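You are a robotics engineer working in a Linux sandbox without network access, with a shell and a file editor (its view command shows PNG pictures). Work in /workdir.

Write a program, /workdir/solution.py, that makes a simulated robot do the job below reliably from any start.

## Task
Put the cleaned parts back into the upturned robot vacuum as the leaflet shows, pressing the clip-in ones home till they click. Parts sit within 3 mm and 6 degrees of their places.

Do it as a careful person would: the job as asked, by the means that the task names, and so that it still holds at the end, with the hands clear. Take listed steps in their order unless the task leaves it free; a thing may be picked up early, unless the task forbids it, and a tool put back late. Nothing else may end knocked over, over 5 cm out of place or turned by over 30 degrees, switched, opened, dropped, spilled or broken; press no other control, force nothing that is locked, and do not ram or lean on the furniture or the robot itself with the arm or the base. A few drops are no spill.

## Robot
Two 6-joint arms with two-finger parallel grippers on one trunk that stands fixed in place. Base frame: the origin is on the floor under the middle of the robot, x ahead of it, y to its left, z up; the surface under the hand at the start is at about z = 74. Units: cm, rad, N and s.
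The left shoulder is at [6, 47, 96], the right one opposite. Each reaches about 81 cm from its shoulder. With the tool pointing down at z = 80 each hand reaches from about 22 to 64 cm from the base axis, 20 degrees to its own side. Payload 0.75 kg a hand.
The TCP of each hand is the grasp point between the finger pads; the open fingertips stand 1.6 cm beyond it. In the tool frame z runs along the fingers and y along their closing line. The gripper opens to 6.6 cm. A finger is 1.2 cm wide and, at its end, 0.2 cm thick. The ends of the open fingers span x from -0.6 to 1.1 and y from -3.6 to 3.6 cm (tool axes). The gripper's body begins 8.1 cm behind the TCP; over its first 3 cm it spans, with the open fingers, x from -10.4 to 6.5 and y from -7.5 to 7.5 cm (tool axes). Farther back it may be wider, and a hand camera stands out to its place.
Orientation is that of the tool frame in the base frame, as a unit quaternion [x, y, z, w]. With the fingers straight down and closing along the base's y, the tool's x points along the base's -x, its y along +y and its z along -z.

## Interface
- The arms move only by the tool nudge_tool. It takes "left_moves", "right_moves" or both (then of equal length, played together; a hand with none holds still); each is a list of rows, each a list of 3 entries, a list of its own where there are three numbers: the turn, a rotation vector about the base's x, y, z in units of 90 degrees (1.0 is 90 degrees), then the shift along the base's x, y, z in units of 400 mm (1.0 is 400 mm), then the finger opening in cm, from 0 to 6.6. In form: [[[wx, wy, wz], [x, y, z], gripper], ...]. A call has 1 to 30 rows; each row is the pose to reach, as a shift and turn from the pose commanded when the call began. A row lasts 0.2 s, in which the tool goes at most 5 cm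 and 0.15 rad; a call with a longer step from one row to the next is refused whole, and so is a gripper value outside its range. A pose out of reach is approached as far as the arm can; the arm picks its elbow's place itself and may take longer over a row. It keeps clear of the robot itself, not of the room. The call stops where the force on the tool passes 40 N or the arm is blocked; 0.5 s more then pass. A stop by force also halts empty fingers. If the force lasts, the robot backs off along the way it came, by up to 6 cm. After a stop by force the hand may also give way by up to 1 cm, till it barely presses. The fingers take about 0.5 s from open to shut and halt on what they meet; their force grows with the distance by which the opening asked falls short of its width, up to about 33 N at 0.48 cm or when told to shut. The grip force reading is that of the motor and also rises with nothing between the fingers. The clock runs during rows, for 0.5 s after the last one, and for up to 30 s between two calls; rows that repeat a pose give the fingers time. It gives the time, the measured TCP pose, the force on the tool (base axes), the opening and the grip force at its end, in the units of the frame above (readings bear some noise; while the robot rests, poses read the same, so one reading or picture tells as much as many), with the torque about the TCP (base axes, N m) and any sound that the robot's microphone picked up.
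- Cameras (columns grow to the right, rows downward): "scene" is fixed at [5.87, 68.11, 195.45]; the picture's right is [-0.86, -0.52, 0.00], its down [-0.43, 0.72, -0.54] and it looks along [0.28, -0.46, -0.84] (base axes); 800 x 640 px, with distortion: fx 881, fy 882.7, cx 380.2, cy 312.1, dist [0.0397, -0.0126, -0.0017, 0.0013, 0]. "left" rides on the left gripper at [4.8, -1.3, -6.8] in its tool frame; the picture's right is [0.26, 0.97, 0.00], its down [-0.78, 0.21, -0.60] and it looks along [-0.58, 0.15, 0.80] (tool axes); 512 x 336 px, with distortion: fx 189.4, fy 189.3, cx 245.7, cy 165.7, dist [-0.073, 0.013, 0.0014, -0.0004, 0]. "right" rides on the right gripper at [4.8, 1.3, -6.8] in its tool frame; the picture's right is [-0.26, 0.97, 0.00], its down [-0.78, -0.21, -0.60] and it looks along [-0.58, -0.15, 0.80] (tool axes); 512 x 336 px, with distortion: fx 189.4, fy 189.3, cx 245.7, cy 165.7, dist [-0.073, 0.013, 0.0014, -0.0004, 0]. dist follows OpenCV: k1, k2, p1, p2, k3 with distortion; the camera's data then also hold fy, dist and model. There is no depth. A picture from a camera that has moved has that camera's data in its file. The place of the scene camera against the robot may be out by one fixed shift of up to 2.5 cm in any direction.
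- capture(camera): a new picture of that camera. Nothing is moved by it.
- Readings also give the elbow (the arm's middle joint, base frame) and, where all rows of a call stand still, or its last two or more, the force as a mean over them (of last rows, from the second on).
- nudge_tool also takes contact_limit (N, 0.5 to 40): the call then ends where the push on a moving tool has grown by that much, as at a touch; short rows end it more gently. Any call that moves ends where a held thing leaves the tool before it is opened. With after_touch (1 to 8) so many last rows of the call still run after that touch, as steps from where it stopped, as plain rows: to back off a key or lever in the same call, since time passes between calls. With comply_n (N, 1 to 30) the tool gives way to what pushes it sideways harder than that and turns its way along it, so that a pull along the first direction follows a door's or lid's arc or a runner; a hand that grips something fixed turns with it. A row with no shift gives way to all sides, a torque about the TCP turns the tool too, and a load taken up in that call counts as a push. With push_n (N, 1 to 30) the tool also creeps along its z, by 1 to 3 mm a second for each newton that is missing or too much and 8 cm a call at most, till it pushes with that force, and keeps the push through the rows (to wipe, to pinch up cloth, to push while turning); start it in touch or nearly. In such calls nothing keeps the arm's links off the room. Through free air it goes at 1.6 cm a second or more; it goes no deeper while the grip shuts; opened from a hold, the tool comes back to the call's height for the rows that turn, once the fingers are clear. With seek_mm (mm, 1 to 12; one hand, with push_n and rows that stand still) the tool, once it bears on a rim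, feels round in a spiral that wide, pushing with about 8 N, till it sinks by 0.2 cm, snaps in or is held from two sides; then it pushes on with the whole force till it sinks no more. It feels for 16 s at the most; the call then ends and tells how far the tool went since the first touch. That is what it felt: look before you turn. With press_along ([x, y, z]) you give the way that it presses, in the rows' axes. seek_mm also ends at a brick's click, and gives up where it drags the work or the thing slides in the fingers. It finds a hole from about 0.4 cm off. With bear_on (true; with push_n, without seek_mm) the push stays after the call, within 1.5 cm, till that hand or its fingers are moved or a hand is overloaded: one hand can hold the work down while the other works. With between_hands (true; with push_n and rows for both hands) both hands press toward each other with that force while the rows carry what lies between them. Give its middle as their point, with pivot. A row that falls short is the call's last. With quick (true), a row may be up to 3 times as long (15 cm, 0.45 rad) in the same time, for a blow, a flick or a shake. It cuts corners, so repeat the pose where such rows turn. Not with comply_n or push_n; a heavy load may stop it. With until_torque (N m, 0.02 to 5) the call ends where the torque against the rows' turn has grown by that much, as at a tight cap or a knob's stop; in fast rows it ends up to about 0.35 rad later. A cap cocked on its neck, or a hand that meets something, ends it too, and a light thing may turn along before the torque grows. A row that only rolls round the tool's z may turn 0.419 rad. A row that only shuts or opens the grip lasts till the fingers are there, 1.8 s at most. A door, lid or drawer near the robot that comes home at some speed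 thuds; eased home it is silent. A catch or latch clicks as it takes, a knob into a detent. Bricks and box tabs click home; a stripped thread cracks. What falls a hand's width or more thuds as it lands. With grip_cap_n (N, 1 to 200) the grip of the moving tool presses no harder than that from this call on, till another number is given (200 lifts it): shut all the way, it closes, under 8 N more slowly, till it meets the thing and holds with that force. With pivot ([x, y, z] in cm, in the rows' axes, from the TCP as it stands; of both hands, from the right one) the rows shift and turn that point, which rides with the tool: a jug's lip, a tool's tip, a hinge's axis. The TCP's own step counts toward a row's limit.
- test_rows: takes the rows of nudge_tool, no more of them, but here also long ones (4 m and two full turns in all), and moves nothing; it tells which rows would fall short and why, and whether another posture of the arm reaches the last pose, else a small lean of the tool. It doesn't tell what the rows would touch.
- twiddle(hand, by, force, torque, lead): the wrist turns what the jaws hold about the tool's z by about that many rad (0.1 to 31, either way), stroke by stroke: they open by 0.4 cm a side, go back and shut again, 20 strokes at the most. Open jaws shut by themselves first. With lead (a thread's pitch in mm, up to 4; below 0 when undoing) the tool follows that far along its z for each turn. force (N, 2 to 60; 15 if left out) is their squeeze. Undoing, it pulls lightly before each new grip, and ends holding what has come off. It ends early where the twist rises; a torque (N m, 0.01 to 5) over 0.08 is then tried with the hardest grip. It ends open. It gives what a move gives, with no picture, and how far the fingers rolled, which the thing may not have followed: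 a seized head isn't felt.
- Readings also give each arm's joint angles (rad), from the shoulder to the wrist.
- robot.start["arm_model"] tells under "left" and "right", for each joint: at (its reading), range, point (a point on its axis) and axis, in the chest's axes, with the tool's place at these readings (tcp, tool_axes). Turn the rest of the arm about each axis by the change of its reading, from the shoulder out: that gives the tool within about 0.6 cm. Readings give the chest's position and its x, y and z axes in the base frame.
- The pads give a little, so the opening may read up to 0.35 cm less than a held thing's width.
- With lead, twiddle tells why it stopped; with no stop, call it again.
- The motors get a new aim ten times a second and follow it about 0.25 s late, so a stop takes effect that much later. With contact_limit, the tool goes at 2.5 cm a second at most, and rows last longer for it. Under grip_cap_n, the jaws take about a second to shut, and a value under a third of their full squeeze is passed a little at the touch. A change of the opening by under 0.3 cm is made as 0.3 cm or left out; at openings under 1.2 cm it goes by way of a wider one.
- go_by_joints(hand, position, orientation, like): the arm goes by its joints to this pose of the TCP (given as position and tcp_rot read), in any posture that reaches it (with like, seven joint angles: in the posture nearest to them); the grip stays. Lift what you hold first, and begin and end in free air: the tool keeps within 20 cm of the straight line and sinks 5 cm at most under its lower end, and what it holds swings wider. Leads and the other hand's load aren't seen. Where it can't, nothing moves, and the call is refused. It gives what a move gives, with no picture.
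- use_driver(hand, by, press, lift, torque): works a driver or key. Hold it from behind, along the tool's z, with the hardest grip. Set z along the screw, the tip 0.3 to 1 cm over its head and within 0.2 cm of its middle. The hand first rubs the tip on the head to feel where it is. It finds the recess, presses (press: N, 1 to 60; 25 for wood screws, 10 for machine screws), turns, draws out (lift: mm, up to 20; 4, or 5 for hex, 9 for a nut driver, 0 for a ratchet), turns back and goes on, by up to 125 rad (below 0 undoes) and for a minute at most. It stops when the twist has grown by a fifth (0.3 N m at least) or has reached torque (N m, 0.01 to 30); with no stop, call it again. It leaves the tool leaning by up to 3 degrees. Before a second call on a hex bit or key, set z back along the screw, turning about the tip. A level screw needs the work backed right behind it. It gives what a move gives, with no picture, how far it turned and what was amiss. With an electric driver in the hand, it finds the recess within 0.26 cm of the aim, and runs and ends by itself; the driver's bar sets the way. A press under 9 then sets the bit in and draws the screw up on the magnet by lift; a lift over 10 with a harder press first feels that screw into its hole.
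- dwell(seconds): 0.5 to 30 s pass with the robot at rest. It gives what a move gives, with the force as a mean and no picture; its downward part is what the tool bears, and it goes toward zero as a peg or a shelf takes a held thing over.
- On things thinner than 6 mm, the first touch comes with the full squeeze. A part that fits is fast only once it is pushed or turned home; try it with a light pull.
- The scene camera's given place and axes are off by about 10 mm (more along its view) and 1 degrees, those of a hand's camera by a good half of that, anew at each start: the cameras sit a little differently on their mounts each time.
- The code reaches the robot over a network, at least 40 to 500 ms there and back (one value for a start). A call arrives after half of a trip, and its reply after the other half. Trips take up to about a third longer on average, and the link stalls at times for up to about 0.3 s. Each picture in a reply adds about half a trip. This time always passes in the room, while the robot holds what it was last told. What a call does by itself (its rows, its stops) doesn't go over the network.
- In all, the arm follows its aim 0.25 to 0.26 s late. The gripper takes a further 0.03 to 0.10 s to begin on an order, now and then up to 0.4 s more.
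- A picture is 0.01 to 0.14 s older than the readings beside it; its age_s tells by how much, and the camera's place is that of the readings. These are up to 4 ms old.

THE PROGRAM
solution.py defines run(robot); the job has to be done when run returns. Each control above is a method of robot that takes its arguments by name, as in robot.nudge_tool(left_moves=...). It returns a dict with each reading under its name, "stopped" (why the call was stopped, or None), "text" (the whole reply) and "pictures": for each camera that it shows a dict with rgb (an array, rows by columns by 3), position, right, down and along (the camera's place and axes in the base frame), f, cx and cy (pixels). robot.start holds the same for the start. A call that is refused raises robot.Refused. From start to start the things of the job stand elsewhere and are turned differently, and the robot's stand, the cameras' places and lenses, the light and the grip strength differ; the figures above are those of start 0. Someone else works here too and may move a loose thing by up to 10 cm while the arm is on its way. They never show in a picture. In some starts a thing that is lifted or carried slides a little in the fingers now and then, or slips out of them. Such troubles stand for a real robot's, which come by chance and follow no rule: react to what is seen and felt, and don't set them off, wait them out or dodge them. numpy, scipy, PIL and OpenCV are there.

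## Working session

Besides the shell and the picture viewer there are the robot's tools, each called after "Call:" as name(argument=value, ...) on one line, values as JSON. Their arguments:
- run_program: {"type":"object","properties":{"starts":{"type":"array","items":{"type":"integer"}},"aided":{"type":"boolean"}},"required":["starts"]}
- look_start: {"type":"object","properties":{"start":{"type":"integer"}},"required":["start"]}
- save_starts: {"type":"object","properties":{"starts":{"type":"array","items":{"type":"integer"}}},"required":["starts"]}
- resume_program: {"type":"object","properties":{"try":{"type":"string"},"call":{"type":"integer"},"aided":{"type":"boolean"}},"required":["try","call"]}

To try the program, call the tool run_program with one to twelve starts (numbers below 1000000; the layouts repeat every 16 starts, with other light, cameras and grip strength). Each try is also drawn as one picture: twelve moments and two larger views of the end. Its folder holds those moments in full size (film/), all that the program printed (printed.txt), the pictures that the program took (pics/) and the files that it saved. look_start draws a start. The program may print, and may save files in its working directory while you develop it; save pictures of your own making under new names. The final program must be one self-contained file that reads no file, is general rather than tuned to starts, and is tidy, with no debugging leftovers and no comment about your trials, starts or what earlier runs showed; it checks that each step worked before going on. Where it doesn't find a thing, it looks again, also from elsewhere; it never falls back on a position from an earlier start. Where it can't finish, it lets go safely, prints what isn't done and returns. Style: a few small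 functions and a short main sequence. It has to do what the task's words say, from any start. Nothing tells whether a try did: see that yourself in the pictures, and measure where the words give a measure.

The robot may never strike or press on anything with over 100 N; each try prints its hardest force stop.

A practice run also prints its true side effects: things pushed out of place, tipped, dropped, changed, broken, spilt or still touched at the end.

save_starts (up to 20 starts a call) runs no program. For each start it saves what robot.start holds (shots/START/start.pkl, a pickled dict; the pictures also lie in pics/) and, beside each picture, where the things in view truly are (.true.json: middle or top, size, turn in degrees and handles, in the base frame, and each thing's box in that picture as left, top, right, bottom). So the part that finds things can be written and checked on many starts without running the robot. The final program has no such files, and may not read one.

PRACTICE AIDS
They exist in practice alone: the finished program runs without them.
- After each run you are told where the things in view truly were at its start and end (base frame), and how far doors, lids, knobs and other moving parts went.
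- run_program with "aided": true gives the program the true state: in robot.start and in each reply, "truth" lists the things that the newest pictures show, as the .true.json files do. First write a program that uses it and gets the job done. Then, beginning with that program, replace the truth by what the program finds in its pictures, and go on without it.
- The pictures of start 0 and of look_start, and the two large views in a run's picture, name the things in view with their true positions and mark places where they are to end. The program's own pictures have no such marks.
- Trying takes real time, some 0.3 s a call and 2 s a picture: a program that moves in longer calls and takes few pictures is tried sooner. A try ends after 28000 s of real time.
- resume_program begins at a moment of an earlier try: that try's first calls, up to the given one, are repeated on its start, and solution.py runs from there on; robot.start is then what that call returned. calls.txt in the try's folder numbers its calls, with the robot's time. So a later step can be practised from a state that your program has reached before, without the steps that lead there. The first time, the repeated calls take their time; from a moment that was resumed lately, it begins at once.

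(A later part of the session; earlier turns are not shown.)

Call:
run_program(starts=[168,171,172,174,175,176,177,178,181,183,185,189])

```text
start 168: the program ran to its end; ended at 2065 s after 1189 calls; force stops 0; side effects: none; picture: runs/036_start168/film.png
truly, at the start (base frame, cm): robot vacuum middle [37.7, -6.6, 77.9], turned -88.0 degrees; battery pack middle [31.3, 15.5, 75.0], turned 50.0 degrees; brush roller middle [31.9, -26.3, 75.4], turned 5.0 degrees; brush roller middle [67.1, -25.9, 75.4], turned 94.0 degrees; foam filter middle [43.7, -27.1, 74.6], turned -96.0 degrees; pleated filter middle [35.3, -56.3, 74.7], turned -97.0 degrees; battery cover middle [38.1, 43.3, 74.5], turned 84.0 degrees; drive wheel unit middle [26.4, 39.6, 75.6], turned -101.0 degrees; drive wheel unit middle [43.1, 18.3, 75.6], turned -91.0 degrees; swivel caster middle [34.5, 28.3, 75.7], turned -134.0 degrees; side brush middle [52.6, 26.2, 74.8], turned 63.0 degrees; side brush middle [52.6, 37.4, 74.8], turned -107.0 degrees; roller guard middle [28.9, -39.3, 75.2], turned 170.0 degrees; dust cassette middle [52.0, -34.3, 76.0], turned -94.0 degrees; cassette lid middle [51.0, -46.7, 74.5], turned -171.0 degrees
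truly, at the end (base frame, cm): robot vacuum middle [37.7, -6.6, 77.9], turned -88.0 degrees; brush roller middle [36.6, -6.6, 80.2], turned -88.0 degrees; brush roller middle [39.9, -6.5, 80.2], turned -88.0 degrees; battery cover middle [30.8, -6.8, 80.9], turned -89.0 degrees; drive wheel unit middle [38.6, -17.9, 80.7], turned 92.0 degrees; drive wheel unit middle [37.9, 4.8, 80.8], turned 92.0 degrees; swivel caster middle [25.4, -7.0, 81.3], turned 91.0 degrees; side brush middle [28.5, -15.9, 81.9], turned -88.0 degrees; side brush middle [27.9, 2.1, 81.9], turned -88.0 degrees; roller guard middle [38.2, -6.6, 81.5], turned 92.0 degrees; dust cassette middle [47.0, -6.3, 79.4], turned -88.0 degrees; cassette lid middle [47.0, -6.3, 81.3], turned -88.0 degrees

start 171: the program ran to its end; ended at 1509 s after 1064 calls; force stops 0; side effects: none; picture: runs/036_start171/film.png
truly, at the start (base frame, cm): robot vacuum middle [39.9, -8.6, 77.9], turned -91.0 degrees; battery pack middle [37.9, 33.7, 75.0], turned 22.0 degrees; brush roller middle [23.7, -33.6, 75.4], turned 93.0 degrees; brush roller middle [30.0, -35.0, 75.4], turned -101.0 degrees; foam filter middle [37.7, -56.4, 74.6], turned 125.0 degrees; pleated filter middle [24.1, -56.7, 74.7], turned 124.0 degrees; battery cover middle [26.5, 31.2, 74.5], turned 67.0 degrees; drive wheel unit middle [36.8, 19.4, 75.6], turned 38.0 degrees; drive wheel unit middle [54.5, 36.7, 75.6], turned 175.0 degrees; swivel caster middle [36.3, 43.3, 75.7], turned 48.0 degrees; side brush middle [29.1, 17.5, 74.8], turned -85.0 degrees; side brush middle [53.4, 25.4, 74.8], turned -68.0 degrees; roller guard middle [39.9, -38.5, 75.2], turned -93.0 degrees; dust cassette middle [65.5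, -18.5, 76.0], turned -151.0 degrees; cassette lid middle [56.5, -35.8, 74.5], turned -145.0 degrees; leaflet middle [69.9, 18.7, 87.3], turned -89.0 degrees
truly, at the end (base frame, cm): robot vacuum middle [39.9, -8.6, 77.9], turned -91.0 degrees; brush roller middle [38.8, -8.7, 80.2], turned -91.0 degrees; brush roller middle [42.1, -8.6, 80.2], turned -91.0 degrees; battery cover middle [32.9, -8.4, 80.9], turned 88.0 degrees; drive wheel unit middle [40.1, -20.0, 80.8], turned 89.0 degrees; drive wheel unit middle [40.7, 2.7, 80.8], turned -91.0 degrees; swivel caster middle [27.5, -8.3, 81.3], turned -90.0 degrees; side brush middle [30.6, 0.6, 81.9], turned 89.0 degrees; side brush middle [30.1, -17.4, 81.9], turned -92.0 degrees; roller guard middle [40.4, -8.6, 81.5], turned 89.0 degrees; dust cassette middle [49.2, -8.9, 79.4], turned -91.0 degrees; cassette lid middle [49.2, -8.9, 81.3], turned -91.0 degrees

start 172: the program ran to its end; ended at 2058 s after 1184 calls; force stops 0; side effects: none; picture: runs/036_start172/film.png
truly, at the start (base frame, cm): robot vacuum middle [48.5, -10.4, 77.9], turned -90.0 degrees; battery pack middle [35.8, 9.8, 75.0], turned 11.0 degrees; brush roller middle [32.7, -40.5, 75.4], turned -87.0 degrees; brush roller middle [39.3, -43.3, 75.4], turned -91.0 degrees; foam filter middle [45.5, -56.7, 74.6], turned -83.0 degrees; pleated filter middle [42.3, -66.7, 74.7], turned 74.0 degrees; battery cover middle [36.1, 23.2, 74.5], turned -163.0 degrees; drive wheel unit middle [47.2, 35.1, 75.6], turned 112.0 degrees; drive wheel unit middle [51.3, 11.3, 75.6], turned -48.0 degrees; swivel caster middle [54.3, 24.9, 75.7], turned 4.0 degrees; side brush middle [62.9, 15.0, 74.8], turned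 -170.0 degrees; side brush middle [61.3, 22.9, 74.8], turned 125.0 degrees; roller guard middle [49.2, -40.1, 75.2], turned -72.0 degrees; dust cassette middle [60.3, -35.6, 76.0], turned -85.0 degrees; cassette lid middle [71.9, -58.5, 74.5], turned 62.0 degrees
truly, at the end (base frame, cm): robot vacuum middle [48.6, -10.3, 77.9], turned -90.0 degrees; brush roller middle [47.5, -10.3, 80.2], turned -90.0 degrees; brush roller middle [50.7, -10.3, 80.2], turned -90.0 degrees; battery cover middle [41.6, -10.4, 80.9], turned -90.0 degrees; drive wheel unit middle [49.0, 1.0, 80.7], turned 90.0 degrees; drive wheel unit middle [49.2, -21.6, 80.7], turned -89.0 degrees; swivel caster middle [36.2, -10.4, 81.3], turned -91.0 degrees; side brush middle [39.1, -19.4, 81.9], turned -90.0 degrees; side brush middle [38.9, -1.4, 81.9], turned 90.0 degrees; roller guard middle [49.1, -10.3, 81.5], turned -90.0 degrees; dust cassette middle [57.9, -10.3, 79.4], turned -90.0 degrees; cassette lid middle [57.9, -10.3, 81.3], turned 90.0 degrees

start 174: the program ran to its end; ended at 2013 s after 1347 calls; force stops 0; side effects: none; picture: runs/036_start174/film.png
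truly, at the start (base frame, cm): robot vacuum middle [46.5, -3.3, 77.9], turned -90.0 degrees; battery pack middle [58.1, 21.7, 75.0], turned 48.0 degrees; brush roller middle [33.8, -30.5, 75.4], turned -87.0 degrees; brush roller middle [41.5, -29.8, 75.4], turned -82.0 degrees; foam filter middle [40.4, -47.1, 74.6], turned 21.0 degrees; pleated filter middle [49.1, -50.8, 74.7], turned 45.0 degrees; battery cover middle [34.1, 33.0, 74.5], turned 72.0 degrees; drive wheel unit middle [55.4, 32.4, 75.6], turned -101.0 degrees; drive wheel unit middle [36.0, 22.6, 75.6], turned 1.0 degrees; swivel caster middle [52.9, 43.4, 75.7], turned -43.0 degrees; side brush middle [36.9, 45.4, 74.8], turned -164.0 degrees; side brush middle [47.9, 23.6, 74.8], turned 97.0 degrees; roller guard middle [51.4, -29.8, 75.2], turned -102.0 degrees; dust cassette middle [67.1, -25.3, 76.0], turned -2.0 degrees; cassette lid middle [65.4, -45.0, 74.5], turned -60.0 degrees
truly, at the end (base frame, cm): robot vacuum middle [46.2, -3.5, 77.9], turned -91.0 degrees; brush roller middle [45.0, -3.6, 80.2], turned -91.0 degrees; brush roller middle [48.3, -3.6, 80.2], turned -91.0 degrees; battery cover middle [39.2, -3.4, 80.9], turned -91.0 degrees; drive wheel unit middle [46.4, -14.9, 80.8], turned 89.0 degrees; drive wheel unit middle [46.9, 7.8, 80.7], turned 89.0 degrees; swivel caster middle [33.8, -3.3, 81.3], turned -93.0 degrees; side brush middle [36.4, -12.3, 81.9], turned -91.0 degrees; side brush middle [36.7, 5.7, 81.9], turned 89.0 degrees; roller guard middle [46.7, -3.5, 81.5], turned 89.0 degrees; dust cassette middle [55.5, -3.7, 79.4], turned -91.0 degrees; cassette lid middle [55.5, -3.7, 81.3], turned 89.0 degrees
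[112] a part is no longer in the fingers
[492] the fingers met something above the dust cassette
[586] the dust cassette does not go into its place

start 175: the program ran to its end; ended at 1666 s after 1190 calls; force stops 0; side effects: none; picture: runs/036_start175/film.png
truly, at the start (base frame, cm): robot vacuum middle [49.6, 2.6, 77.9], turned -91.0 degrees; battery pack middle [37.1, 28.4, 75.0], turned 106.0 degrees; brush roller middle [32.8, -23.8, 75.4], turned -96.0 degrees; brush roller middle [41.0, -24.4, 75.4], turned -107.0 degrees; foam filter middle [38.3, -42.6, 74.6], turned -13.0 degrees; pleated filter middle [53.3, -45.6, 74.7], turned 78.0 degrees; battery cover middle [38.5, 40.2, 74.5], turned 94.0 degrees; drive wheel unit middle [52.8, 24.1, 75.6], turned -112.0 degrees; drive wheel unit middle [48.3, 41.5, 75.6], turned 87.0 degrees; swivel caster middle [49.3, 48.3, 75.7], turned -158.0 degrees; side brush middle [58.6, 33.9, 74.8], turned -21.0 degrees; side brush middle [59.1, 52.4, 74.8], turned 62.0 degrees; roller guard middle [56.0, -24.0, 75.2], turned -97.0 degrees; dust cassette middle [68.7, -39.0, 76.0], turned 172.0 degrees; cassette lid middle [71.3, -24.6, 74.5], turned 75.0 degrees; leaflet middle [78.3, 31.5, 87.3], turned -92.0 degrees
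truly, at the end (base frame, cm): robot vacuum middle [48.1, -0.2, 77.9], turned -100.0 degrees; brush roller middle [47.0, -0.1, 80.2], turned -100.0 degrees; brush roller middle [50.1, -0.6, 80.2], turned -100.0 degrees; battery cover middle [41.2, 1.0, 80.9], turned -100.0 degrees; drive wheel unit middle [50.4, 10.8, 80.8], turned 80.0 degrees; drive wheel unit middle [46.7, -11.5, 80.7], turned 80.0 degrees; swivel caster middle [35.9, 1.9, 81.3], turned 79.0 degrees; side brush middle [37.1, -7.5, 81.9], turned -100.0 degrees; side brush middle [40.2, 10.3, 81.9], turned 81.0 degrees; roller guard middle [48.6, -0.3, 81.5], turned -100.0 degrees; dust cassette middle [57.3, -1.8, 79.4], turned -99.0 degrees; cassette lid middle [57.3, -1.8, 81.3], turned 81.0 degrees
[999] a part is no longer in the fingers

start 176: the program ran to its end; ended at 1699 s after 1041 calls; force stops 0; side effects: none; picture: runs/036_start176/film.png
truly, at the start (base frame, cm): robot vacuum middle [42.3, -1.5, 77.9], turned -87.0 degrees; battery pack middle [31.6, 22.7, 75.0], turned -61.0 degrees; brush roller middle [31.4, -32.2, 75.4], turned -92.0 degrees; brush roller middle [37.0, -26.5, 75.4], turned -90.0 degrees; foam filter middle [67.3, -42.0, 74.6], turned 9.0 degrees; pleated filter middle [31.6, -52.1, 74.7], turned -48.0 degrees; battery cover middle [49.2, 39.7, 74.5], turned -89.0 degrees; drive wheel unit middle [52.5, 19.6, 76.7], turned -85.0 degrees; drive wheel unit middle [41.8, 22.1, 75.6], turned 86.0 degrees; swivel caster middle [39.1, 34.2, 75.7], turned 125.0 degrees; side brush middle [57.6, 28.0, 74.8], turned 88.0 degrees; side brush middle [55.7, 40.5, 74.8], turned -92.0 degrees; roller guard middle [49.2, -28.8, 75.2],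 turned -79.0 degrees; dust cassette middle [72.2, -25.0, 76.0], turned 137.0 degrees; cassette lid middle [45.6, -49.5, 74.5], turned 121.0 degrees
truly, at the end (base frame, cm): robot vacuum middle [42.1, -1.5, 77.9], turned -88.0 degrees; brush roller middle [41.0, -1.7, 80.2], turned -88.0 degrees; brush roller middle [44.3, -1.5, 80.2], turned -88.0 degrees; battery cover middle [35.2, -1.8, 80.9], turned 92.0 degrees; drive wheel unit middle [42.1, 9.8, 80.8], turned 92.0 degrees; drive wheel unit middle [43.1, -12.9, 80.8], turned 92.0 degrees; swivel caster middle [29.8, -2.1, 81.3], turned -89.0 degrees; side brush middle [32.9, -10.9, 81.9], turned 92.0 degrees; side brush middle [32.2, 7.0, 81.9], turned 91.0 degrees; roller guard middle [42.6, -1.5, 81.5], turned -88.0 degrees; dust cassette middle [51.4, -1.2, 79.4], turned -88.0 degrees; cassette lid middle [51.4, -1.2, 81.3], turned 92.0 degrees

start 177: the program ran to its end; ended at 1922 s after 1199 calls; force stops 0; side effects: none; picture: runs/036_start177/film.png
truly, at the start (base frame, cm): robot vacuum middle [46.2, -8.4, 77.9], turned -89.0 degrees; battery pack middle [41.3, 14.5, 75.0], turned -124.0 degrees; brush roller middle [28.1, -36.5, 75.4], turned 105.0 degrees; brush roller middle [34.8, -33.7, 75.4], turned -86.0 degrees; foam filter middle [35.3, -52.6, 74.6], turned 18.0 degrees; pleated filter middle [47.0, -52.6, 74.7], turned -41.0 degrees; battery cover middle [32.7, 38.8, 74.5], turned 10.0 degrees; drive wheel unit middle [42.0, 25.1, 75.6], turned -141.0 degrees; drive wheel unit middle [47.6, 38.8, 75.6], turned -31.0 degrees; swivel caster middle [32.8, 27.9, 75.7], turned -37.0 degrees; side brush middle [56.2, 17.3, 74.8], turned 81.0 degrees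; side brush middle [56.1, 36.4, 74.8], turned 50.0 degrees; roller guard middle [43.9, -35.9, 75.2], turned -101.0 degrees; dust cassette middle [62.6, -32.1, 76.0], turned -157.0 degrees; cassette lid middle [57.5, -51.2, 74.5], turned 109.0 degrees
truly, at the end (base frame, cm): robot vacuum middle [46.2, -8.3, 77.9], turned -89.0 degrees; brush roller middle [45.0, -8.4, 80.2], turned -89.0 degrees; brush roller middle [48.4, -8.2, 80.2], turned -89.0 degrees; battery cover middle [39.2, -8.5, 80.9], turned 90.0 degrees; drive wheel unit middle [46.4, 3.0, 80.8], turned -89.0 degrees; drive wheel unit middle [46.9, -19.6, 80.7], turned -89.0 degrees; swivel caster middle [33.8, -8.6, 81.3], turned 90.0 degrees; side brush middle [36.4, 0.5, 81.9], turned 90.0 degrees; side brush middle [36.7, -17.5, 81.9], turned -89.0 degrees; roller guard middle [46.7, -8.3, 81.5], turned 91.0 degrees; dust cassette middle [55.5, -8.2, 79.4], turned -89.0 degrees; cassette lid middle [55.5, -8.2, 81.3], turned -89.0 degrees

start 178: the program ran to its end; ended at 2281 s after 1544 calls; force stops 0; side effects: none; picture: runs/036_start178/film.png
truly, at the start (base frame, cm): robot vacuum middle [45.1, 3.0, 77.9], turned -90.0 degrees; battery pack middle [31.4, 45.4, 75.0], turned 106.0 degrees; brush roller middle [33.7, -30.8, 75.4], turned 111.0 degrees; brush roller middle [26.7, -4.6, 75.4], turned -90.0 degrees; foam filter middle [31.6, -44.2, 74.6], turned -115.0 degrees; pleated filter middle [35.8, -18.8, 74.7], turned -26.0 degrees; battery cover middle [46.1, 48.0, 74.5], turned 136.0 degrees; drive wheel unit middle [38.1, 22.9, 75.6], turned -94.0 degrees; drive wheel unit middle [38.1, 33.8, 75.6], turned 28.0 degrees; swivel caster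 middle [29.2, 26.2, 75.7], turned -122.0 degrees; side brush middle [58.2, 37.6, 74.8], turned 87.0 degrees; side brush middle [56.3, 26.7, 74.8], turned -149.0 degrees; roller guard middle [45.0, -22.7, 75.2], turned -91.0 degrees; dust cassette middle [63.1, -20.5, 76.0], turned 26.0 degrees; cassette lid middle [60.9, -37.3, 74.5], turned 143.0 degrees
truly, at the end (base frame, cm): robot vacuum middle [43.2, -0.3, 77.9], turned -98.0 degrees; brush roller middle [42.0, -0.1, 80.2], turned -98.0 degrees; brush roller middle [45.3, -0.6, 80.2], turned -98.0 degrees; battery cover middle [36.3, 0.6, 80.9], turned 83.0 degrees; drive wheel unit middle [45.2, 10.8, 80.7], turned 82.0 degrees; drive wheel unit middle [42.2, -11.6, 80.7], turned 82.0 degrees; swivel caster middle [30.9, 1.4, 81.3], turned -97.0 degrees; side brush middle [34.9, 9.9, 81.9], turned -99.0 degrees; side brush middle [32.5, -7.9, 81.9], turned 83.0 degrees; roller guard middle [43.7, -0.4, 81.5], turned -98.0 degrees; dust cassette middle [52.4, -1.5, 79.4], turned -97.0 degrees; cassette lid middle [52.4, -1.5, 81.3], turned -97.0 degrees
[112] a part is no longer in the fingers
[819] the cassette lid does not go into its place
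[956] the cassette lid does not go into its place
[1480] the side brush has turned on its stub

start 181: the program ran to its end; ended at 2174 s after 1223 calls; force stops 0; side effects: none; picture: runs/036_start181/film.png
truly, at the start (base frame, cm): robot vacuum middle [47.3, -1.1, 77.9], turned -85.0 degrees; battery pack middle [46.4, 26.2, 75.0], turned -170.0 degrees; brush roller middle [35.1, -30.5, 75.4], turned -88.0 degrees; brush roller middle [41.4, -30.4, 75.4], turned -97.0 degrees; foam filter middle [34.0, -49.7, 74.6], turned 77.0 degrees; pleated filter middle [41.9, -46.5, 74.7], turned 122.0 degrees; battery cover middle [35.8, 31.9, 74.5], turned 6.0 degrees; drive wheel unit middle [56.2, 36.0, 75.6], turned 5.0 degrees; drive wheel unit middle [30.9, 44.0, 75.6], turned 146.0 degrees; swivel caster middle [52.6, 20.2, 75.7], turned -162.0 degrees; side brush middle [59.4, 24.3, 74.8], turned 93.0 degrees; side brush middle [54.9, 46.0, 74.8], turned -175.0 degrees; roller guard middle [51.7, -30.7, 75.2], turned -93.0 degrees; dust cassette middle [67.3, -26.3, 76.0], turned -56.0 degrees; cassette lid middle [63.3, -43.6, 74.5], turned 83.0 degrees
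truly, at the end (base frame, cm): robot vacuum middle [45.5, -4.1, 77.9], turned -96.0 degrees; brush roller middle [44.4, -4.0, 80.2], turned -95.0 degrees; brush roller middle [47.7, -4.2, 80.2], turned -96.0 degrees; battery cover middle [38.6, -3.4, 80.9], turned 85.0 degrees; drive wheel unit middle [47.1, 7.2, 80.8], turned 84.0 degrees; drive wheel unit middle [44.9, -15.4, 80.7], turned 84.0 degrees; swivel caster middle [33.2, -2.9, 81.3], turned 85.0 degrees; side brush middle [36.8, 5.8, 81.9], turned -96.0 degrees; side brush middle [35.1, -12.1, 81.9], turned 85.0 degrees; roller guard middle [46.0, -4.1, 81.5], turned -96.0 degrees; dust cassette middle [54.8, -5.0, 79.4], turned -96.0 degrees; cassette lid middle [54.8, -5.0, 81.3], turned 84.0 degrees

start 183: the program ran to its end; ended at 2745 s after 1872 calls; force stops 0; side effects: none; picture: runs/036_start183/film.png
truly, at the start (base frame, cm): robot vacuum middle [45.1, -7.0, 77.9], turned -90.0 degrees; battery pack middle [52.4, 26.0, 75.0], turned 15.0 degrees; brush roller middle [28.9, -37.0, 75.4], turned 90.0 degrees; brush roller middle [34.5, -33.5, 75.4], turned -95.0 degrees; foam filter middle [44.7, -53.7, 74.6], turned 50.0 degrees; pleated filter middle [55.2, -54.0, 74.7], turned 168.0 degrees; battery cover middle [42.0, 40.6, 74.5], turned 10.0 degrees; drive wheel unit middle [40.5, 13.2, 76.7], turned -64.0 degrees; drive wheel unit middle [42.5, 22.2, 75.6], turned -1.0 degrees; swivel caster middle [34.6, 29.9, 75.7], turned -131.0 degrees; side brush middle [55.1, 18.3, 74.8], turned -22.0 degrees; side brush middle [52.7, 37.3, 74.8], turned 51.0 degrees; roller guard middle [46.2, -39.0, 75.2], turned -98.0 degrees; dust cassette middle [69.7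, -24.8, 76.0], turned -68.0 degrees; cassette lid middle [68.5, -47.2, 74.5], turned -62.0 degrees; leaflet middle [73.3, 18.8, 87.3], turned -94.0 degrees
truly, at the end (base frame, cm): robot vacuum middle [45.0, -7.1, 77.9], turned -90.0 degrees; brush roller middle [43.9, -7.1, 80.2], turned -90.0 degrees; brush roller middle [47.1, -7.0, 80.2], turned -90.0 degrees; battery cover middle [38.0, -7.0, 80.9], turned 90.0 degrees; drive wheel unit middle [45.5, 4.3, 80.7], turned -90.0 degrees; drive wheel unit middle [45.5, -18.4, 80.8], turned -90.0 degrees; swivel caster middle [32.6, -7.0, 81.3], turned 91.0 degrees; side brush middle [35.4, -16.0, 81.9], turned -90.0 degrees; side brush middle [35.4, 2.0, 81.9], turned -90.0 degrees; roller guard middle [45.5, -7.1, 81.5], turned -90.0 degrees; dust cassette middle [54.3, -7.1, 79.4], turned -90.0 degrees; cassette lid middle [54.3, -7.1, 81.5], turned -90.0 degrees
[607] the pleated filter does not go into its place
[786] the cassette lid does not go into its place
[904] the cassette lid does not go into its place
[1028] the cassette lid does not go into its place
[1148] the cassette lid does not go into its place
[1267] the cassette lid does not go into its place
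[1380] the cassette lid lies askew

start 185: the program ran to its end; ended at 1975 s after 1408 calls; force stops 0; side effects: none; picture: runs/036_start185/film.png
truly, at the start (base frame, cm): robot vacuum middle [50.4, -7.6, 77.9], turned -90.0 degrees; battery pack middle [53.5, 24.0, 75.0], turned 128.0 degrees; brush roller middle [31.4, -26.4, 75.4], turned -91.0 degrees; brush roller middle [38.5, -32.1, 75.4], turned -97.0 degrees; foam filter middle [36.7, -44.8, 74.6], turned -177.0 degrees; pleated filter middle [38.7, -59.9, 74.7], turned -75.0 degrees; battery cover middle [46.1, 35.9, 74.5], turned 118.0 degrees; drive wheel unit middle [62.3, 40.2, 75.6], turned 83.0 degrees; drive wheel unit middle [37.5, 28.8, 75.6], turned 177.0 degrees; swivel caster middle [38.8, 21.2, 75.7], turned 10.0 degrees; side brush middle [58.8, 14.8, 74.8], turned 172.0 degrees; side brush middle [60.5, 28.3, 74.8], turned 94.0 degrees; roller guard middle [68.5, -32.3, 75.2], turned -163.0 degrees; dust cassette middle [49.8, -54.4, 76.0], turned 13.0 degrees; cassette lid middle [62.0, -44.4, 74.5], turned 16.0 degrees
truly, at the end (base frame, cm): robot vacuum middle [48.6, -10.1, 77.9], turned -99.0 degrees; brush roller middle [47.4, -10.0, 80.2], turned -99.0 degrees; brush roller middle [50.7, -10.4, 80.2], turned -99.0 degrees; battery cover middle [41.7, -8.9, 80.9], turned -99.0 degrees; drive wheel unit middle [50.9, 1.1, 80.7], turned -99.0 degrees; drive wheel unit middle [47.2, -21.3, 80.7], turned 81.0 degrees; swivel caster middle [36.3, -8.1, 81.3], turned -99.0 degrees; side brush middle [37.6, -17.4, 81.9], turned 81.0 degrees; side brush middle [40.5, 0.4, 81.9], turned 80.0 degrees; roller guard middle [49.1, -10.1, 81.5], turned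 -99.0 degrees; dust cassette middle [57.7, -11.6, 79.4], turned -99.0 degrees; cassette lid middle [57.7, -11.6, 81.5], turned 81.0 degrees
[720] the cassette lid does not go into its place
[980] the fingers met something above the wheel unit

start 189: the program ran to its end; ended at 1969 s after 1323 calls; force stops 0; side effects: none; picture: runs/036_start189/film.png
truly, at the start (base frame, cm): robot vacuum middle [45.5, -10.9, 77.9], turned -90.0 degrees; battery pack middle [50.2, 13.8, 75.0], turned 81.0 degrees; brush roller middle [43.1, -40.6, 75.4], turned 87.0 degrees; brush roller middle [32.1, -42.4, 75.4], turned -81.0 degrees; foam filter middle [31.1, -64.0, 74.6], turned -12.0 degrees; pleated filter middle [39.3, -59.7, 74.7], turned -35.0 degrees; battery cover middle [51.1, 31.5, 74.5], turned -13.0 degrees; drive wheel unit middle [36.9, 11.4, 75.6], turned -85.0 degrees; drive wheel unit middle [27.4, 10.4, 75.6], turned -8.0 degrees; swivel caster middle [24.6, -0.9, 75.7], turned 122.0 degrees; side brush middle [60.2, 23.9, 74.8], turned -97.0 degrees; side brush middle [34.9, 37.5, 74.8], turned -105.0 degrees; roller guard middle [57.2, -47.1, 75.2], turned -176.0 degrees; dust cassette middle [61.6, -35.5, 76.0], turned -170.0 degrees; cassette lid middle [55.6, -58.8, 74.5], turned -35.0 degrees
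truly, at the end (base frame, cm): robot vacuum middle [45.5, -10.9, 77.9], turned -90.0 degrees; brush roller middle [44.4, -10.9, 80.2], turned -90.0 degrees; brush roller middle [47.6, -10.8, 80.2], turned -90.0 degrees; battery cover middle [38.5, -10.8, 80.9], turned -90.0 degrees; drive wheel unit middle [46.0, 0.5, 80.7], turned -90.0 degrees; drive wheel unit middle [45.9, -22.2, 80.8], turned -90.0 degrees; swivel caster middle [33.1, -10.8, 81.3], turned -89.0 degrees; side brush middle [35.9, -19.8, 81.9], turned -89.0 degrees; side brush middle [35.9, -1.8, 81.9], turned 85.0 degrees; roller guard middle [46.0, -10.9, 81.5], turned -90.0 degrees; dust cassette middle [54.8, -10.9, 79.4], turned -90.0 degrees; cassette lid middle [54.8, -10.9, 81.3], turned 90.0 degrees
[115] a part is no longer in the fingers
```

```bash
cd /workdir; cat dev/judge.py; awk '/choose_route n0 pleated/{p=1} /choose_route n0 swivel/{exit} p' runs/036_start183/trace.txt | grep -v "approach\|lean" | cut -c1-170 | head -130
```

```text
import re,sys,numpy as np
SEAT={'brush roller':[(0,2.11,80.2),(0,-1.15,80.2)],'battery cover':[(0,-7.01,80.9)],'drive wheel unit':[(11.3,.48,80.7),(-11.3,.48,80.7)],'swivel caster':[(0,-12.4,81.25)],
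'side brush':[(9.02,-9.69,81.85),(-9.02,-9.69,81.85)],'roller guard':[(0,.48,81.45)],'dust cassette':[(0,9.28,79.45)],'cassette lid':[(0,9.28,81.3)],'battery pack':[(0,-7.01,79.2)]}
for line in sys.stdin:
    it=[(n.strip(),np.array(eval(c)),float(a)) for n,c,a in re.findall(r'([a-z ]+) middle (\[[^\]]*\]), turned (-?[\d.]+)',line)]
    if not it: continue
    v=[i for i in it if i[0]=='robot vacuum'][0]; a=np.radians(v[2]); R=np.array([[np.cos(a),np.sin(a)],[-np.sin(a),np.cos(a)]]); out=[]
    for n,c,y in it:
        if n in SEAT:
            p=np.r_[R@(c-v[1])[:2],c[2]]; d=min((p-s for s in SEAT[n]),key=np.linalg.norm); t=(y-v[2]+90)%180-90
            out.append((np.linalg.norm(d[:2]),abs(d[2]),0 if 'caster' in n else abs(t),n))
        elif n not in('robot vacuum','leaflet'): out.append((99,99,99,n))
    print(line[:4],len(out),'parts; worst xy %.2f (%s) z %.2f (%s) turn %.0f (%s)'%sum(((lambda m:(m[k],m[3]))(max(out,key=lambda o:o[k])) for k in range(3)),()))
[514] choose_route n0 pleated filter right w5.2 tilt 20/20 turn 0 from [ 56. -53.] to [54. -9.]
[528] lower n5 above -0.17 off [-0.1 -0.01] rot [ 0.3 0. -0.2] F [1. 1.2 1.5]
[531] check n0 q1.09 w5.08 held [0.06 -0.0 -0.33] [0.5 -0.1 0.1]
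[534] check n0 q1.15 w5.08 held [0.06 -0.0 -0.33] [0.5 -0.1 0.1]
[534] find_deck_again n0 q0.51 a120 d [ 0.05 0.04 -0.04] | rel [-0.01 -0.07 4.52] [-2.3 0.6 -0.5]
[553] lower n5 above 0.18 off [0.08 0.01] rot [-0.3 -0.1 -0.5] F [2.6 3.5 2.6]
[554] check n0 q1.15 w5.08 held [0.06 -0.0 -0.33] [0.5 -0.1 0.1]
[554] find_deck_again n0 q0.53 a84 d [0.06 0.01 0.01] | rel [-0.03 0.08 2.36] [0.2 -0.3 -0.6]
[556] check n0 q1.17 w5.08 held [0.06 -0.0 -0.33] [0.5 -0.1 0.1]
[556] find_deck_again n0 q0.50 a105 d [-0.01 -0.02 -0.04] | rel [0.12 -0.15 4.48] [-0.5 -0.7 -0.8]
[566] lower n4 above 0.28 off [0.16 0.02] rot [ 0.2 -0.5 0.4] F [3. 2. 3.]
[567] check n0 q1.14 w5.08 held [0.06 -0.0 -0.33] [0.5 -0.1 0.1]
[567] find_deck_again n0 q0.54 a85 d [-0.01 0.02 0.03] | rel [0.02 0.07 2.43] [0.5 0.3 0.6]
[569] check n0 q1.17 w5.08 held [0.06 -0.0 -0.33] [0.5 -0.1 0.1]
[569] find_deck_again n0 q0.51 a112 d [-0.01 -0.01 -0.01] | rel [0.2 -0.24 4.58] [-0.4 0.2 0.1]
[583] lower n7 above 0.17 off [0.13 0. ] rot [-0.3 -0.5 -0.2] F [-2.4 -3.3 3.8]
[584] check n0 q1.14 w5.08 held [0.06 -0.0 -0.33] [0.5 -0.1 0.1]
[584] find_deck_again n0 q0.52 a84 d [0.04 0.01 0.01] | rel [-0.02 0.07 2.35] [0.4 -0.3 -0.1]
[586] check n0 q1.19 w5.08 held [0.06 -0.0 -0.33] [0.5 -0.1 0.1]
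[586] find_deck_again n0 q0.50 a101 d [-0.04 -0.02 -0.05] | rel [0.11 -0.27 4.12] [-0.7 -0.7 -0.7]
[605] lower n4 above 0.23 off [ 0.08 -0.05] rot [-0.1 -0.1 -0.1] F [1.3 0.5 4.5]
[606] check n0 q1.17 w5.08 held [0.06 -0.0 -0.33] [0.5 -0.1 0.1]
[606] find_deck_again n0 q0.52 a84 d [0.03 0.04 0.05] | rel [-0.09 0.05 2.37] [0.2 -0.0 0.1]
[607] !! the pleated filter does not go into its place
[610] check n0 q1.10 w5.08 held [0.06 -0.0 -0.33] [0.5 -0.1 0.1]
[623] lower n7 above 0.22 off [ 0.07 -0.07] rot [-0.5 0. -0.5] F [ 5.4 -0.2 0.5]
[629] choose_route n0 pleated filter right w5.2 tilt 20/20 turn 180 from [ 56. -53.] to [ 54. -10.]
[644] lower n5 above -0.07 off [ 0.01 -0.03] rot [ 0.3 0.8 -0. ] F [-5.5 1.9 2. ]
[647] check n0 q1.20 w5.08 held [0.05 -0.02 -0.12] [-0.7 0.3 -0.5]
[652] check n0 q1.18 w5.08 held [0.05 -0.02 -0.12] [-0.7 0.3 -0.5]
[652] find_deck_again n0 q0.55 a128 d [-0.01 0.02 0.01] | rel [0.55 0.2 4.9] [-1.2 -3.2 -0.2]
[662] lower n4 above 0.31 off [0.04 0.06] rot [-0.6 0.6 -0.4] F [1.5 2.6 2.4]
[663] check n0 q1.24 w5.08 held [0.05 -0.02 -0.12] [-0.7 0.3 -0.5]
[663] find_deck_again n0 q0.48 a84 d [ 0.02 -0.02 -0.01] | rel [-0.04 0.08 2.49] [-0.7 -0.6 -0.1]
[665] check n0 q1.17 w5.08 held [0.05 -0.02 -0.12] [-0.7 0.3 -0.5]
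[665] find_deck_again n0 q0.51 a116 d [-0.04 -0.01 -0.02] | rel [0.04 0.02 4.26] [-1.4 -1.0 -0.8]
[680] lower n7 above 0.10 off [ 0.03 -0. ] rot [ 0. -0.4 0.2] F [-5.6 -4.7 2.6]
[681] check n0 q1.19 w5.08 held [0.05 -0.02 -0.12] [-0.7 0.3 -0.5]
[681] find_deck_again n0 q0.54 a85 d [ 0.03 -0.02 0.02] | rel [-0.04 0.01 2.26] [0.5 0.1 0.4]
[695] lower n4 above 0.77 off [0.08 0.01] rot [-0. -0.1 -0.1] F [-7.3 -4.4 3.8]
[696] press n12 HOME clicked False
[699] choose_route n0 cassette lid right w5.6 tilt -25/-25 turn 0 from [ 69. -46.] to [54. -7.]
[710] lower n3 above -0.02 off [-0.01 -0.17] rot [-0.2 0.7 -0.8] F [-11.2 -2.6 2.5]
[713] check n0 q0.87 w5.50 held [-0.19 -0.01 -0.02] [-0.7 0.4 -0.8]
[716] check n0 q0.63 w5.50 held [-0.19 -0.01 -0.02] [-0.7 0.4 -0.8]
[716] find_deck_again n0 q0.65 a86 d [-0.04 0.08 0.09] | rel [0.08 0.36 3.76] [-3.6 -0.2 1.1]
[729] lower n5 above 0.31 off [0.26 0.12] rot [ 0.2 -0.1 -0.2] F [-2.4 -1.2 2.6]
[730] check n0 q0.49 w5.50 held [-0.19 -0.01 -0.02] [-0.7 0.4 -0.8]
[730] find_deck_again n0 q0.60 a80 d [-0.14 0.05 -0.09] | rel [-0.02 0.3 0.83] [-0.0 0.0 0.2]
[732] check n0 q0.57 w5.50 held [-0.19 -0.01 -0.02] [-0.7 0.4 -0.8]
[732] find_deck_again n0 q0.62 a85 d [ 0.06 -0.07 0.03] | rel [0.13 -0.14 2.35] [-1.2 -0.7 -0.4]
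[745] lower n5 above 0.37 off [0.22 0.09] rot [ 0.4 -0.4 0.4] F [0.5 1. 0.9]
[746] check n0 q0.47 w5.50 held [-0.19 -0.01 -0.02] [-0.7 0.4 -0.8]
[746] find_deck_again n0 q0.58 a80 d [-0.05 0.06 -0.05] | rel [-0.11 0.23 0.83] [0.2 0.4 0.8]
[748] check n0 q0.57 w5.50 held [-0.19 -0.01 -0.02] [-0.7 0.4 -0.8]
[748] find_deck_again n0 q0.62 a85 d [ 0.06 -0.06 0.04] | rel [-0.0 -0.11 2.37] [-0.9 -0.2 0.9]
[767] lower n5 above 0.33 off [0.09 0.06] rot [ 0.4 -0.2 -0. ] F [-2.1 -0.8 2.7]
[768] check n0 q0.53 w5.50 held [-0.19 -0.01 -0.02] [-0.7 0.4 -0.8]
[768] find_deck_again n0 q0.57 a89 d [-0.05 0.06 -0.03] | rel [0.1 0.11 0.72] [0.1 0.5 0.1]
[770] check n0 q0.59 w5.50 held [-0.19 -0.01 -0.02] [-0.7 0.4 -0.8]
[770] find_deck_again n0 q0.61 a94 d [ 0.05 -0.06 0.03] | rel [0.3 -0.37 1.92] [-1.3 -0.4 0.2]
[784] lower n6 above 0.29 off [0.18 0.11] rot [ 0.2 -0.4 0.3] F [-5.6 -2.6 2. ]
[785] check n0 q0.44 w5.50 held [-0.19 -0.01 -0.02] [-0.7 0.4 -0.8]
[785] find_deck_again n0 q0.56 a86 d [-0.06 0.04 -0.03] | rel [-0.2 0.27 0.71] [0.3 0.2 0.4]
[786] !! the cassette lid does not go into its place
[789] check n0 q0.79 w5.50 held [-0.19 -0.01 -0.02] [-0.7 0.4 -0.8]
[800] lower n5 above 0.25 off [ 0.16 -0.09] rot [-0.2 -0.2 0.3] F [8.9 1. 3.7]
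[806] choose_route n0 cassette lid right w5.6 tilt 40/40 turn 0 from [ 69. -46.] to [54. -7.]
[821] lower n6 above -0.27 off [-0.11 0.1 ] rot [-0.5 0.8 -0.1] F [ 8.9 1.9 -1.2]
[824] check n0 q1.09 w5.47 held [0.21 -0.01 -0.07] [0.5 0.4 0.5]
[828] check n0 q0.70 w5.47 held [0.21 -0.01 -0.07] [0.5 0.4 0.5]
[828] find_deck_again n0 q0.72 a256 d [ 0.09 -0.01 0.02] | rel [0.14 0.61 3.78] [-3.6 -0.5 0.1]
[840] lower n6 above 0.17 off [0.04 0.05] rot [-0.1 0. -0.3] F [0.4 0. 2.2]
[841] check n0 q0.81 w5.47 held [0.21 -0.01 -0.07] [0.5 0.4 0.5]
[841] find_deck_again n0 q0.68 a154 d [ 0.05 -0.01 -0.02] | rel [-0.1 0.06 0.63] [-0.1 -0.1 -0.3]
[843] check n0 q0.78 w5.47 held [0.21 -0.01 -0.07] [0.5 0.4 0.5]
[843] find_deck_again n0 q0.72 a250 d [-0.07 -0. -0.01] | rel [-0.05 -0.1 2.37] [-0.6 -0.4 0.0]
[859] lower n10 above 0.18 off [0.07 0.09] rot [ 0.4 0.1 -0.1] F [5.3 4. 1.8]
[860] check n0 q0.81 w5.47 held [0.21 -0.01 -0.07] [0.5 0.4 0.5]
[860] find_deck_again n0 q0.68 a156 d [ 0.01 -0. -0. ] | rel [-0.07 0.07 0.65] [-0.1 0.4 -0.1]
[862] check n0 q0.76 w5.47 held [0.21 -0.01 -0.07] [0.5 0.4 0.5]
[862] find_deck_again n0 q0.71 a253 d [-0.01 0. 0.03] | rel [0.18 -0.02 2.69] [-0.5 -0.5 0.0]
[885] lower n14 above 0.17 off [0.16 0.23] rot [ 0.2 0.3 -0.3] F [-3.9 -2.7 2.3]
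[886] check n0 q0.78 w5.47 held [0.21 -0.01 -0.07] [0.5 0.4 0.5]
[886] find_deck_again n0 q0.68 a160 d [ 0.01 0.02 -0.03] | rel [-0.33 0.18 0.63] [-0.4 0.2 -0.2]
[888] check n0 q0.78 w5.47 held [0.21 -0.01 -0.07] [0.5 0.4 0.5]
[888] find_deck_again n0 q0.72 a244 d [-0.01 -0.01 0.01] | rel [-0.23 0.03 2.27] [-1.1 -0.3 0.0]
[902] lower n6 above 0.20 off [ 0.09 -0.03] rot [ 0.3 0. -0.2] F [-5.8 -3.5 4. ]
[903] check n0 q0.80 w5.47 held [0.21 -0.01 -0.07] [0.5 0.4 0.5]
[903] find_deck_again n0 q0.68 a156 d [0.04 0.01 0.01] | rel [-0.13 0.09 0.64] [0.0 0.4 -0.2]
[904] !! the cassette lid does not go into its place
[908] check n0 q1.14 w5.47 held [0.21 -0.01 -0.07] [0.5 0.4 0.5]
[920] lower n6 above 0.19 off [ 0.11 -0.03] rot [-0.5 0.2 0.4] F [0. 0.9 3.5]
[926] choose_route n0 cassette lid right w5.6 tilt -25/-25 turn 0 from [ 69. -46.] to [54. -7.]
[939] lower n3 above 0.02 off [-0.01 0.02] rot [-0.1 0.5 -0.4] F [-8. -1.5 2.4]
[942] check n0 q0.87 w5.47 held [-0.23 -0.02 0.1] [-0.6 0.4 -0.2]
[945] check n0 q0.65 w5.47 held [-0.23 -0.02 0.1] [-0.6 0.4 -0.2]
[945] find_deck_again n0 q0.66 a95 d [0.02 0.01 0.1 ] | rel [0.58 0.41 3.81] [-4.1 0.0 -0.4]
[957] lower n5 above 0.26 off [0.02 0.08] rot [ 0.4 0. -0. ] F [7.4 4. 1.6]
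[958] check n0 q0.50 w5.47 held [-0.23 -0.02 0.1] [-0.6 0.4 -0.2]
[958] find_deck_again n0 q0.59 a85 d [-0.12 0.01 -0.1 ] | rel [-0.07 0.04 0.77] [-0.0 0.1 0.3]
[960] check n0 q0.55 w5.47 held [-0.23 -0.02 0.1] [-0.6 0.4 -0.2]
[960] find_deck_again n0 q0.60 a95 d [ 0.06 -0.05 0.01] | rel [0.22 -0.5 2.05] [-1.7 -0.8 0.5]
[983] lower n5 above 0.34 off [0.14 0.03] rot [ 0.1 0.1 -0.3] F [7.1 3.8 1.6]
[984] check n0 q0.56 w5.47 held [-0.23 -0.02 0.1] [-0.6 0.4 -0.2]
[984] find_deck_again n0 q0.60 a86 d [-0.07 0.02 0.01] | rel [-0.11 0.09 0.72] [-0.1 -0.1 -0.0]
[986] check n0 q0.56 w5.47 held [-0.23 -0.02 0.1] [-0.6 0.4 -0.2]
[986] find_deck_again n0 q0.61 a92 d [ 0.05 -0.03 0.01] | rel [0.19 -0.25 2.07] [-1.3 -0.9 -0.2]
[1011] lower n7 above 0.28 off [0.19 0.08] rot [ 0.1 0.3 -0.4] F [6.5 3.2 2. ]
[1012] check n0 q0.51 w5.47 held [-0.23 -0.02 0.1] [-0.6 0.4 -0.2]
[1012] find_deck_again n0 q0.60 a83 d [-0.07 0.08 -0.05] | rel [-0.18 0.08 0.66] [-0.3 0.0 -0.0]
[1014] check n0 q0.59 w5.47 held [-0.23 -0.02 0.1] [-0.6 0.4 -0.2]
[1014] find_deck_again n0 q0.62 a94 d [ 0.07 -0.09 0.05] | rel [-0.02 -0.26 2.05] [-1.6 -0.6 -0.0]
[1026] lower n4 above 0.29 off [0.13 0.04] rot [ 0.4 -0.8 -0.1] F [6.9 3.7 6.2]
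[1027] check n0 q0.57 w5.47 held [-0.23 -0.02 0.1] [-0.6 0.4 -0.2]
[1027] find_deck_again n0 q0.59 a86 d [-0. 0.06 -0.05] | rel [0.03 0.06 0.66] [0.6 0.4 -0.1]
[1028] !! the cassette lid does not go into its place
[1031] check n0 q0.79 w5.47 held [-0.23 -0.02 0.1] [-0.6 0.4 -0.2]
[1044] lower n9 above 0.24 off [ 0.18 -0.04] rot [-0.4 0.1 -0.3] F [4.8 1.2 1.7]
[1050] choose_route n0 cassette lid right w5.6 tilt 40/40 turn 0 from [ 69. -46.] to [54. -7.]
[1053] find_again n0 NOT FOUND
[1056] choose_route n0 cassette lid right w5.6 tilt 15/15 turn 0 from [ 62. -45.] to [54. -7.]
[1071] lower n4 above -0.01 off [ 0.03 -0.01] rot [-0.1 -0. 0.4] F [0.9 0.2 1.6]
[1074] check n0 q1.01 w5.47 held [-0.05 -0.03 0.08] [-0.3 -0.1 0.8]
[1078] check n0 q0.76 w5.47 held [-0.05 -0.03 0.08] [-0.3 -0.1 0.8]
[1078] find_deck_again n0 q0.78 a137 d [ 0.05 -0.01 -0.02] | rel [0.33 0.31 3.29] [-3.0 -0.5 -0.3]
[1092] lower n5 above 0.33 off [0.27 0.16] rot [0.2 0. 0.7] F [-0.7 1. 2.2]
[1093] check n0 q0.77 w5.47 held [-0.05 -0.03 0.08] [-0.3 -0.1 0.8]
[1093] find_deck_again n0 q0.66 a95 d [ 0.04 -0.03 -0.02] | rel [-0.21 0.31 0.7] [-0.1 0.1 0.8]
[1095] check n0 q0.84 w5.47 held [-0.05 -0.03 0.08] [-0.3 -0.1 0.8]
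```

```bash
cd /workdir/dev; python3 hidden.py 036
```

```text
(no output)
```

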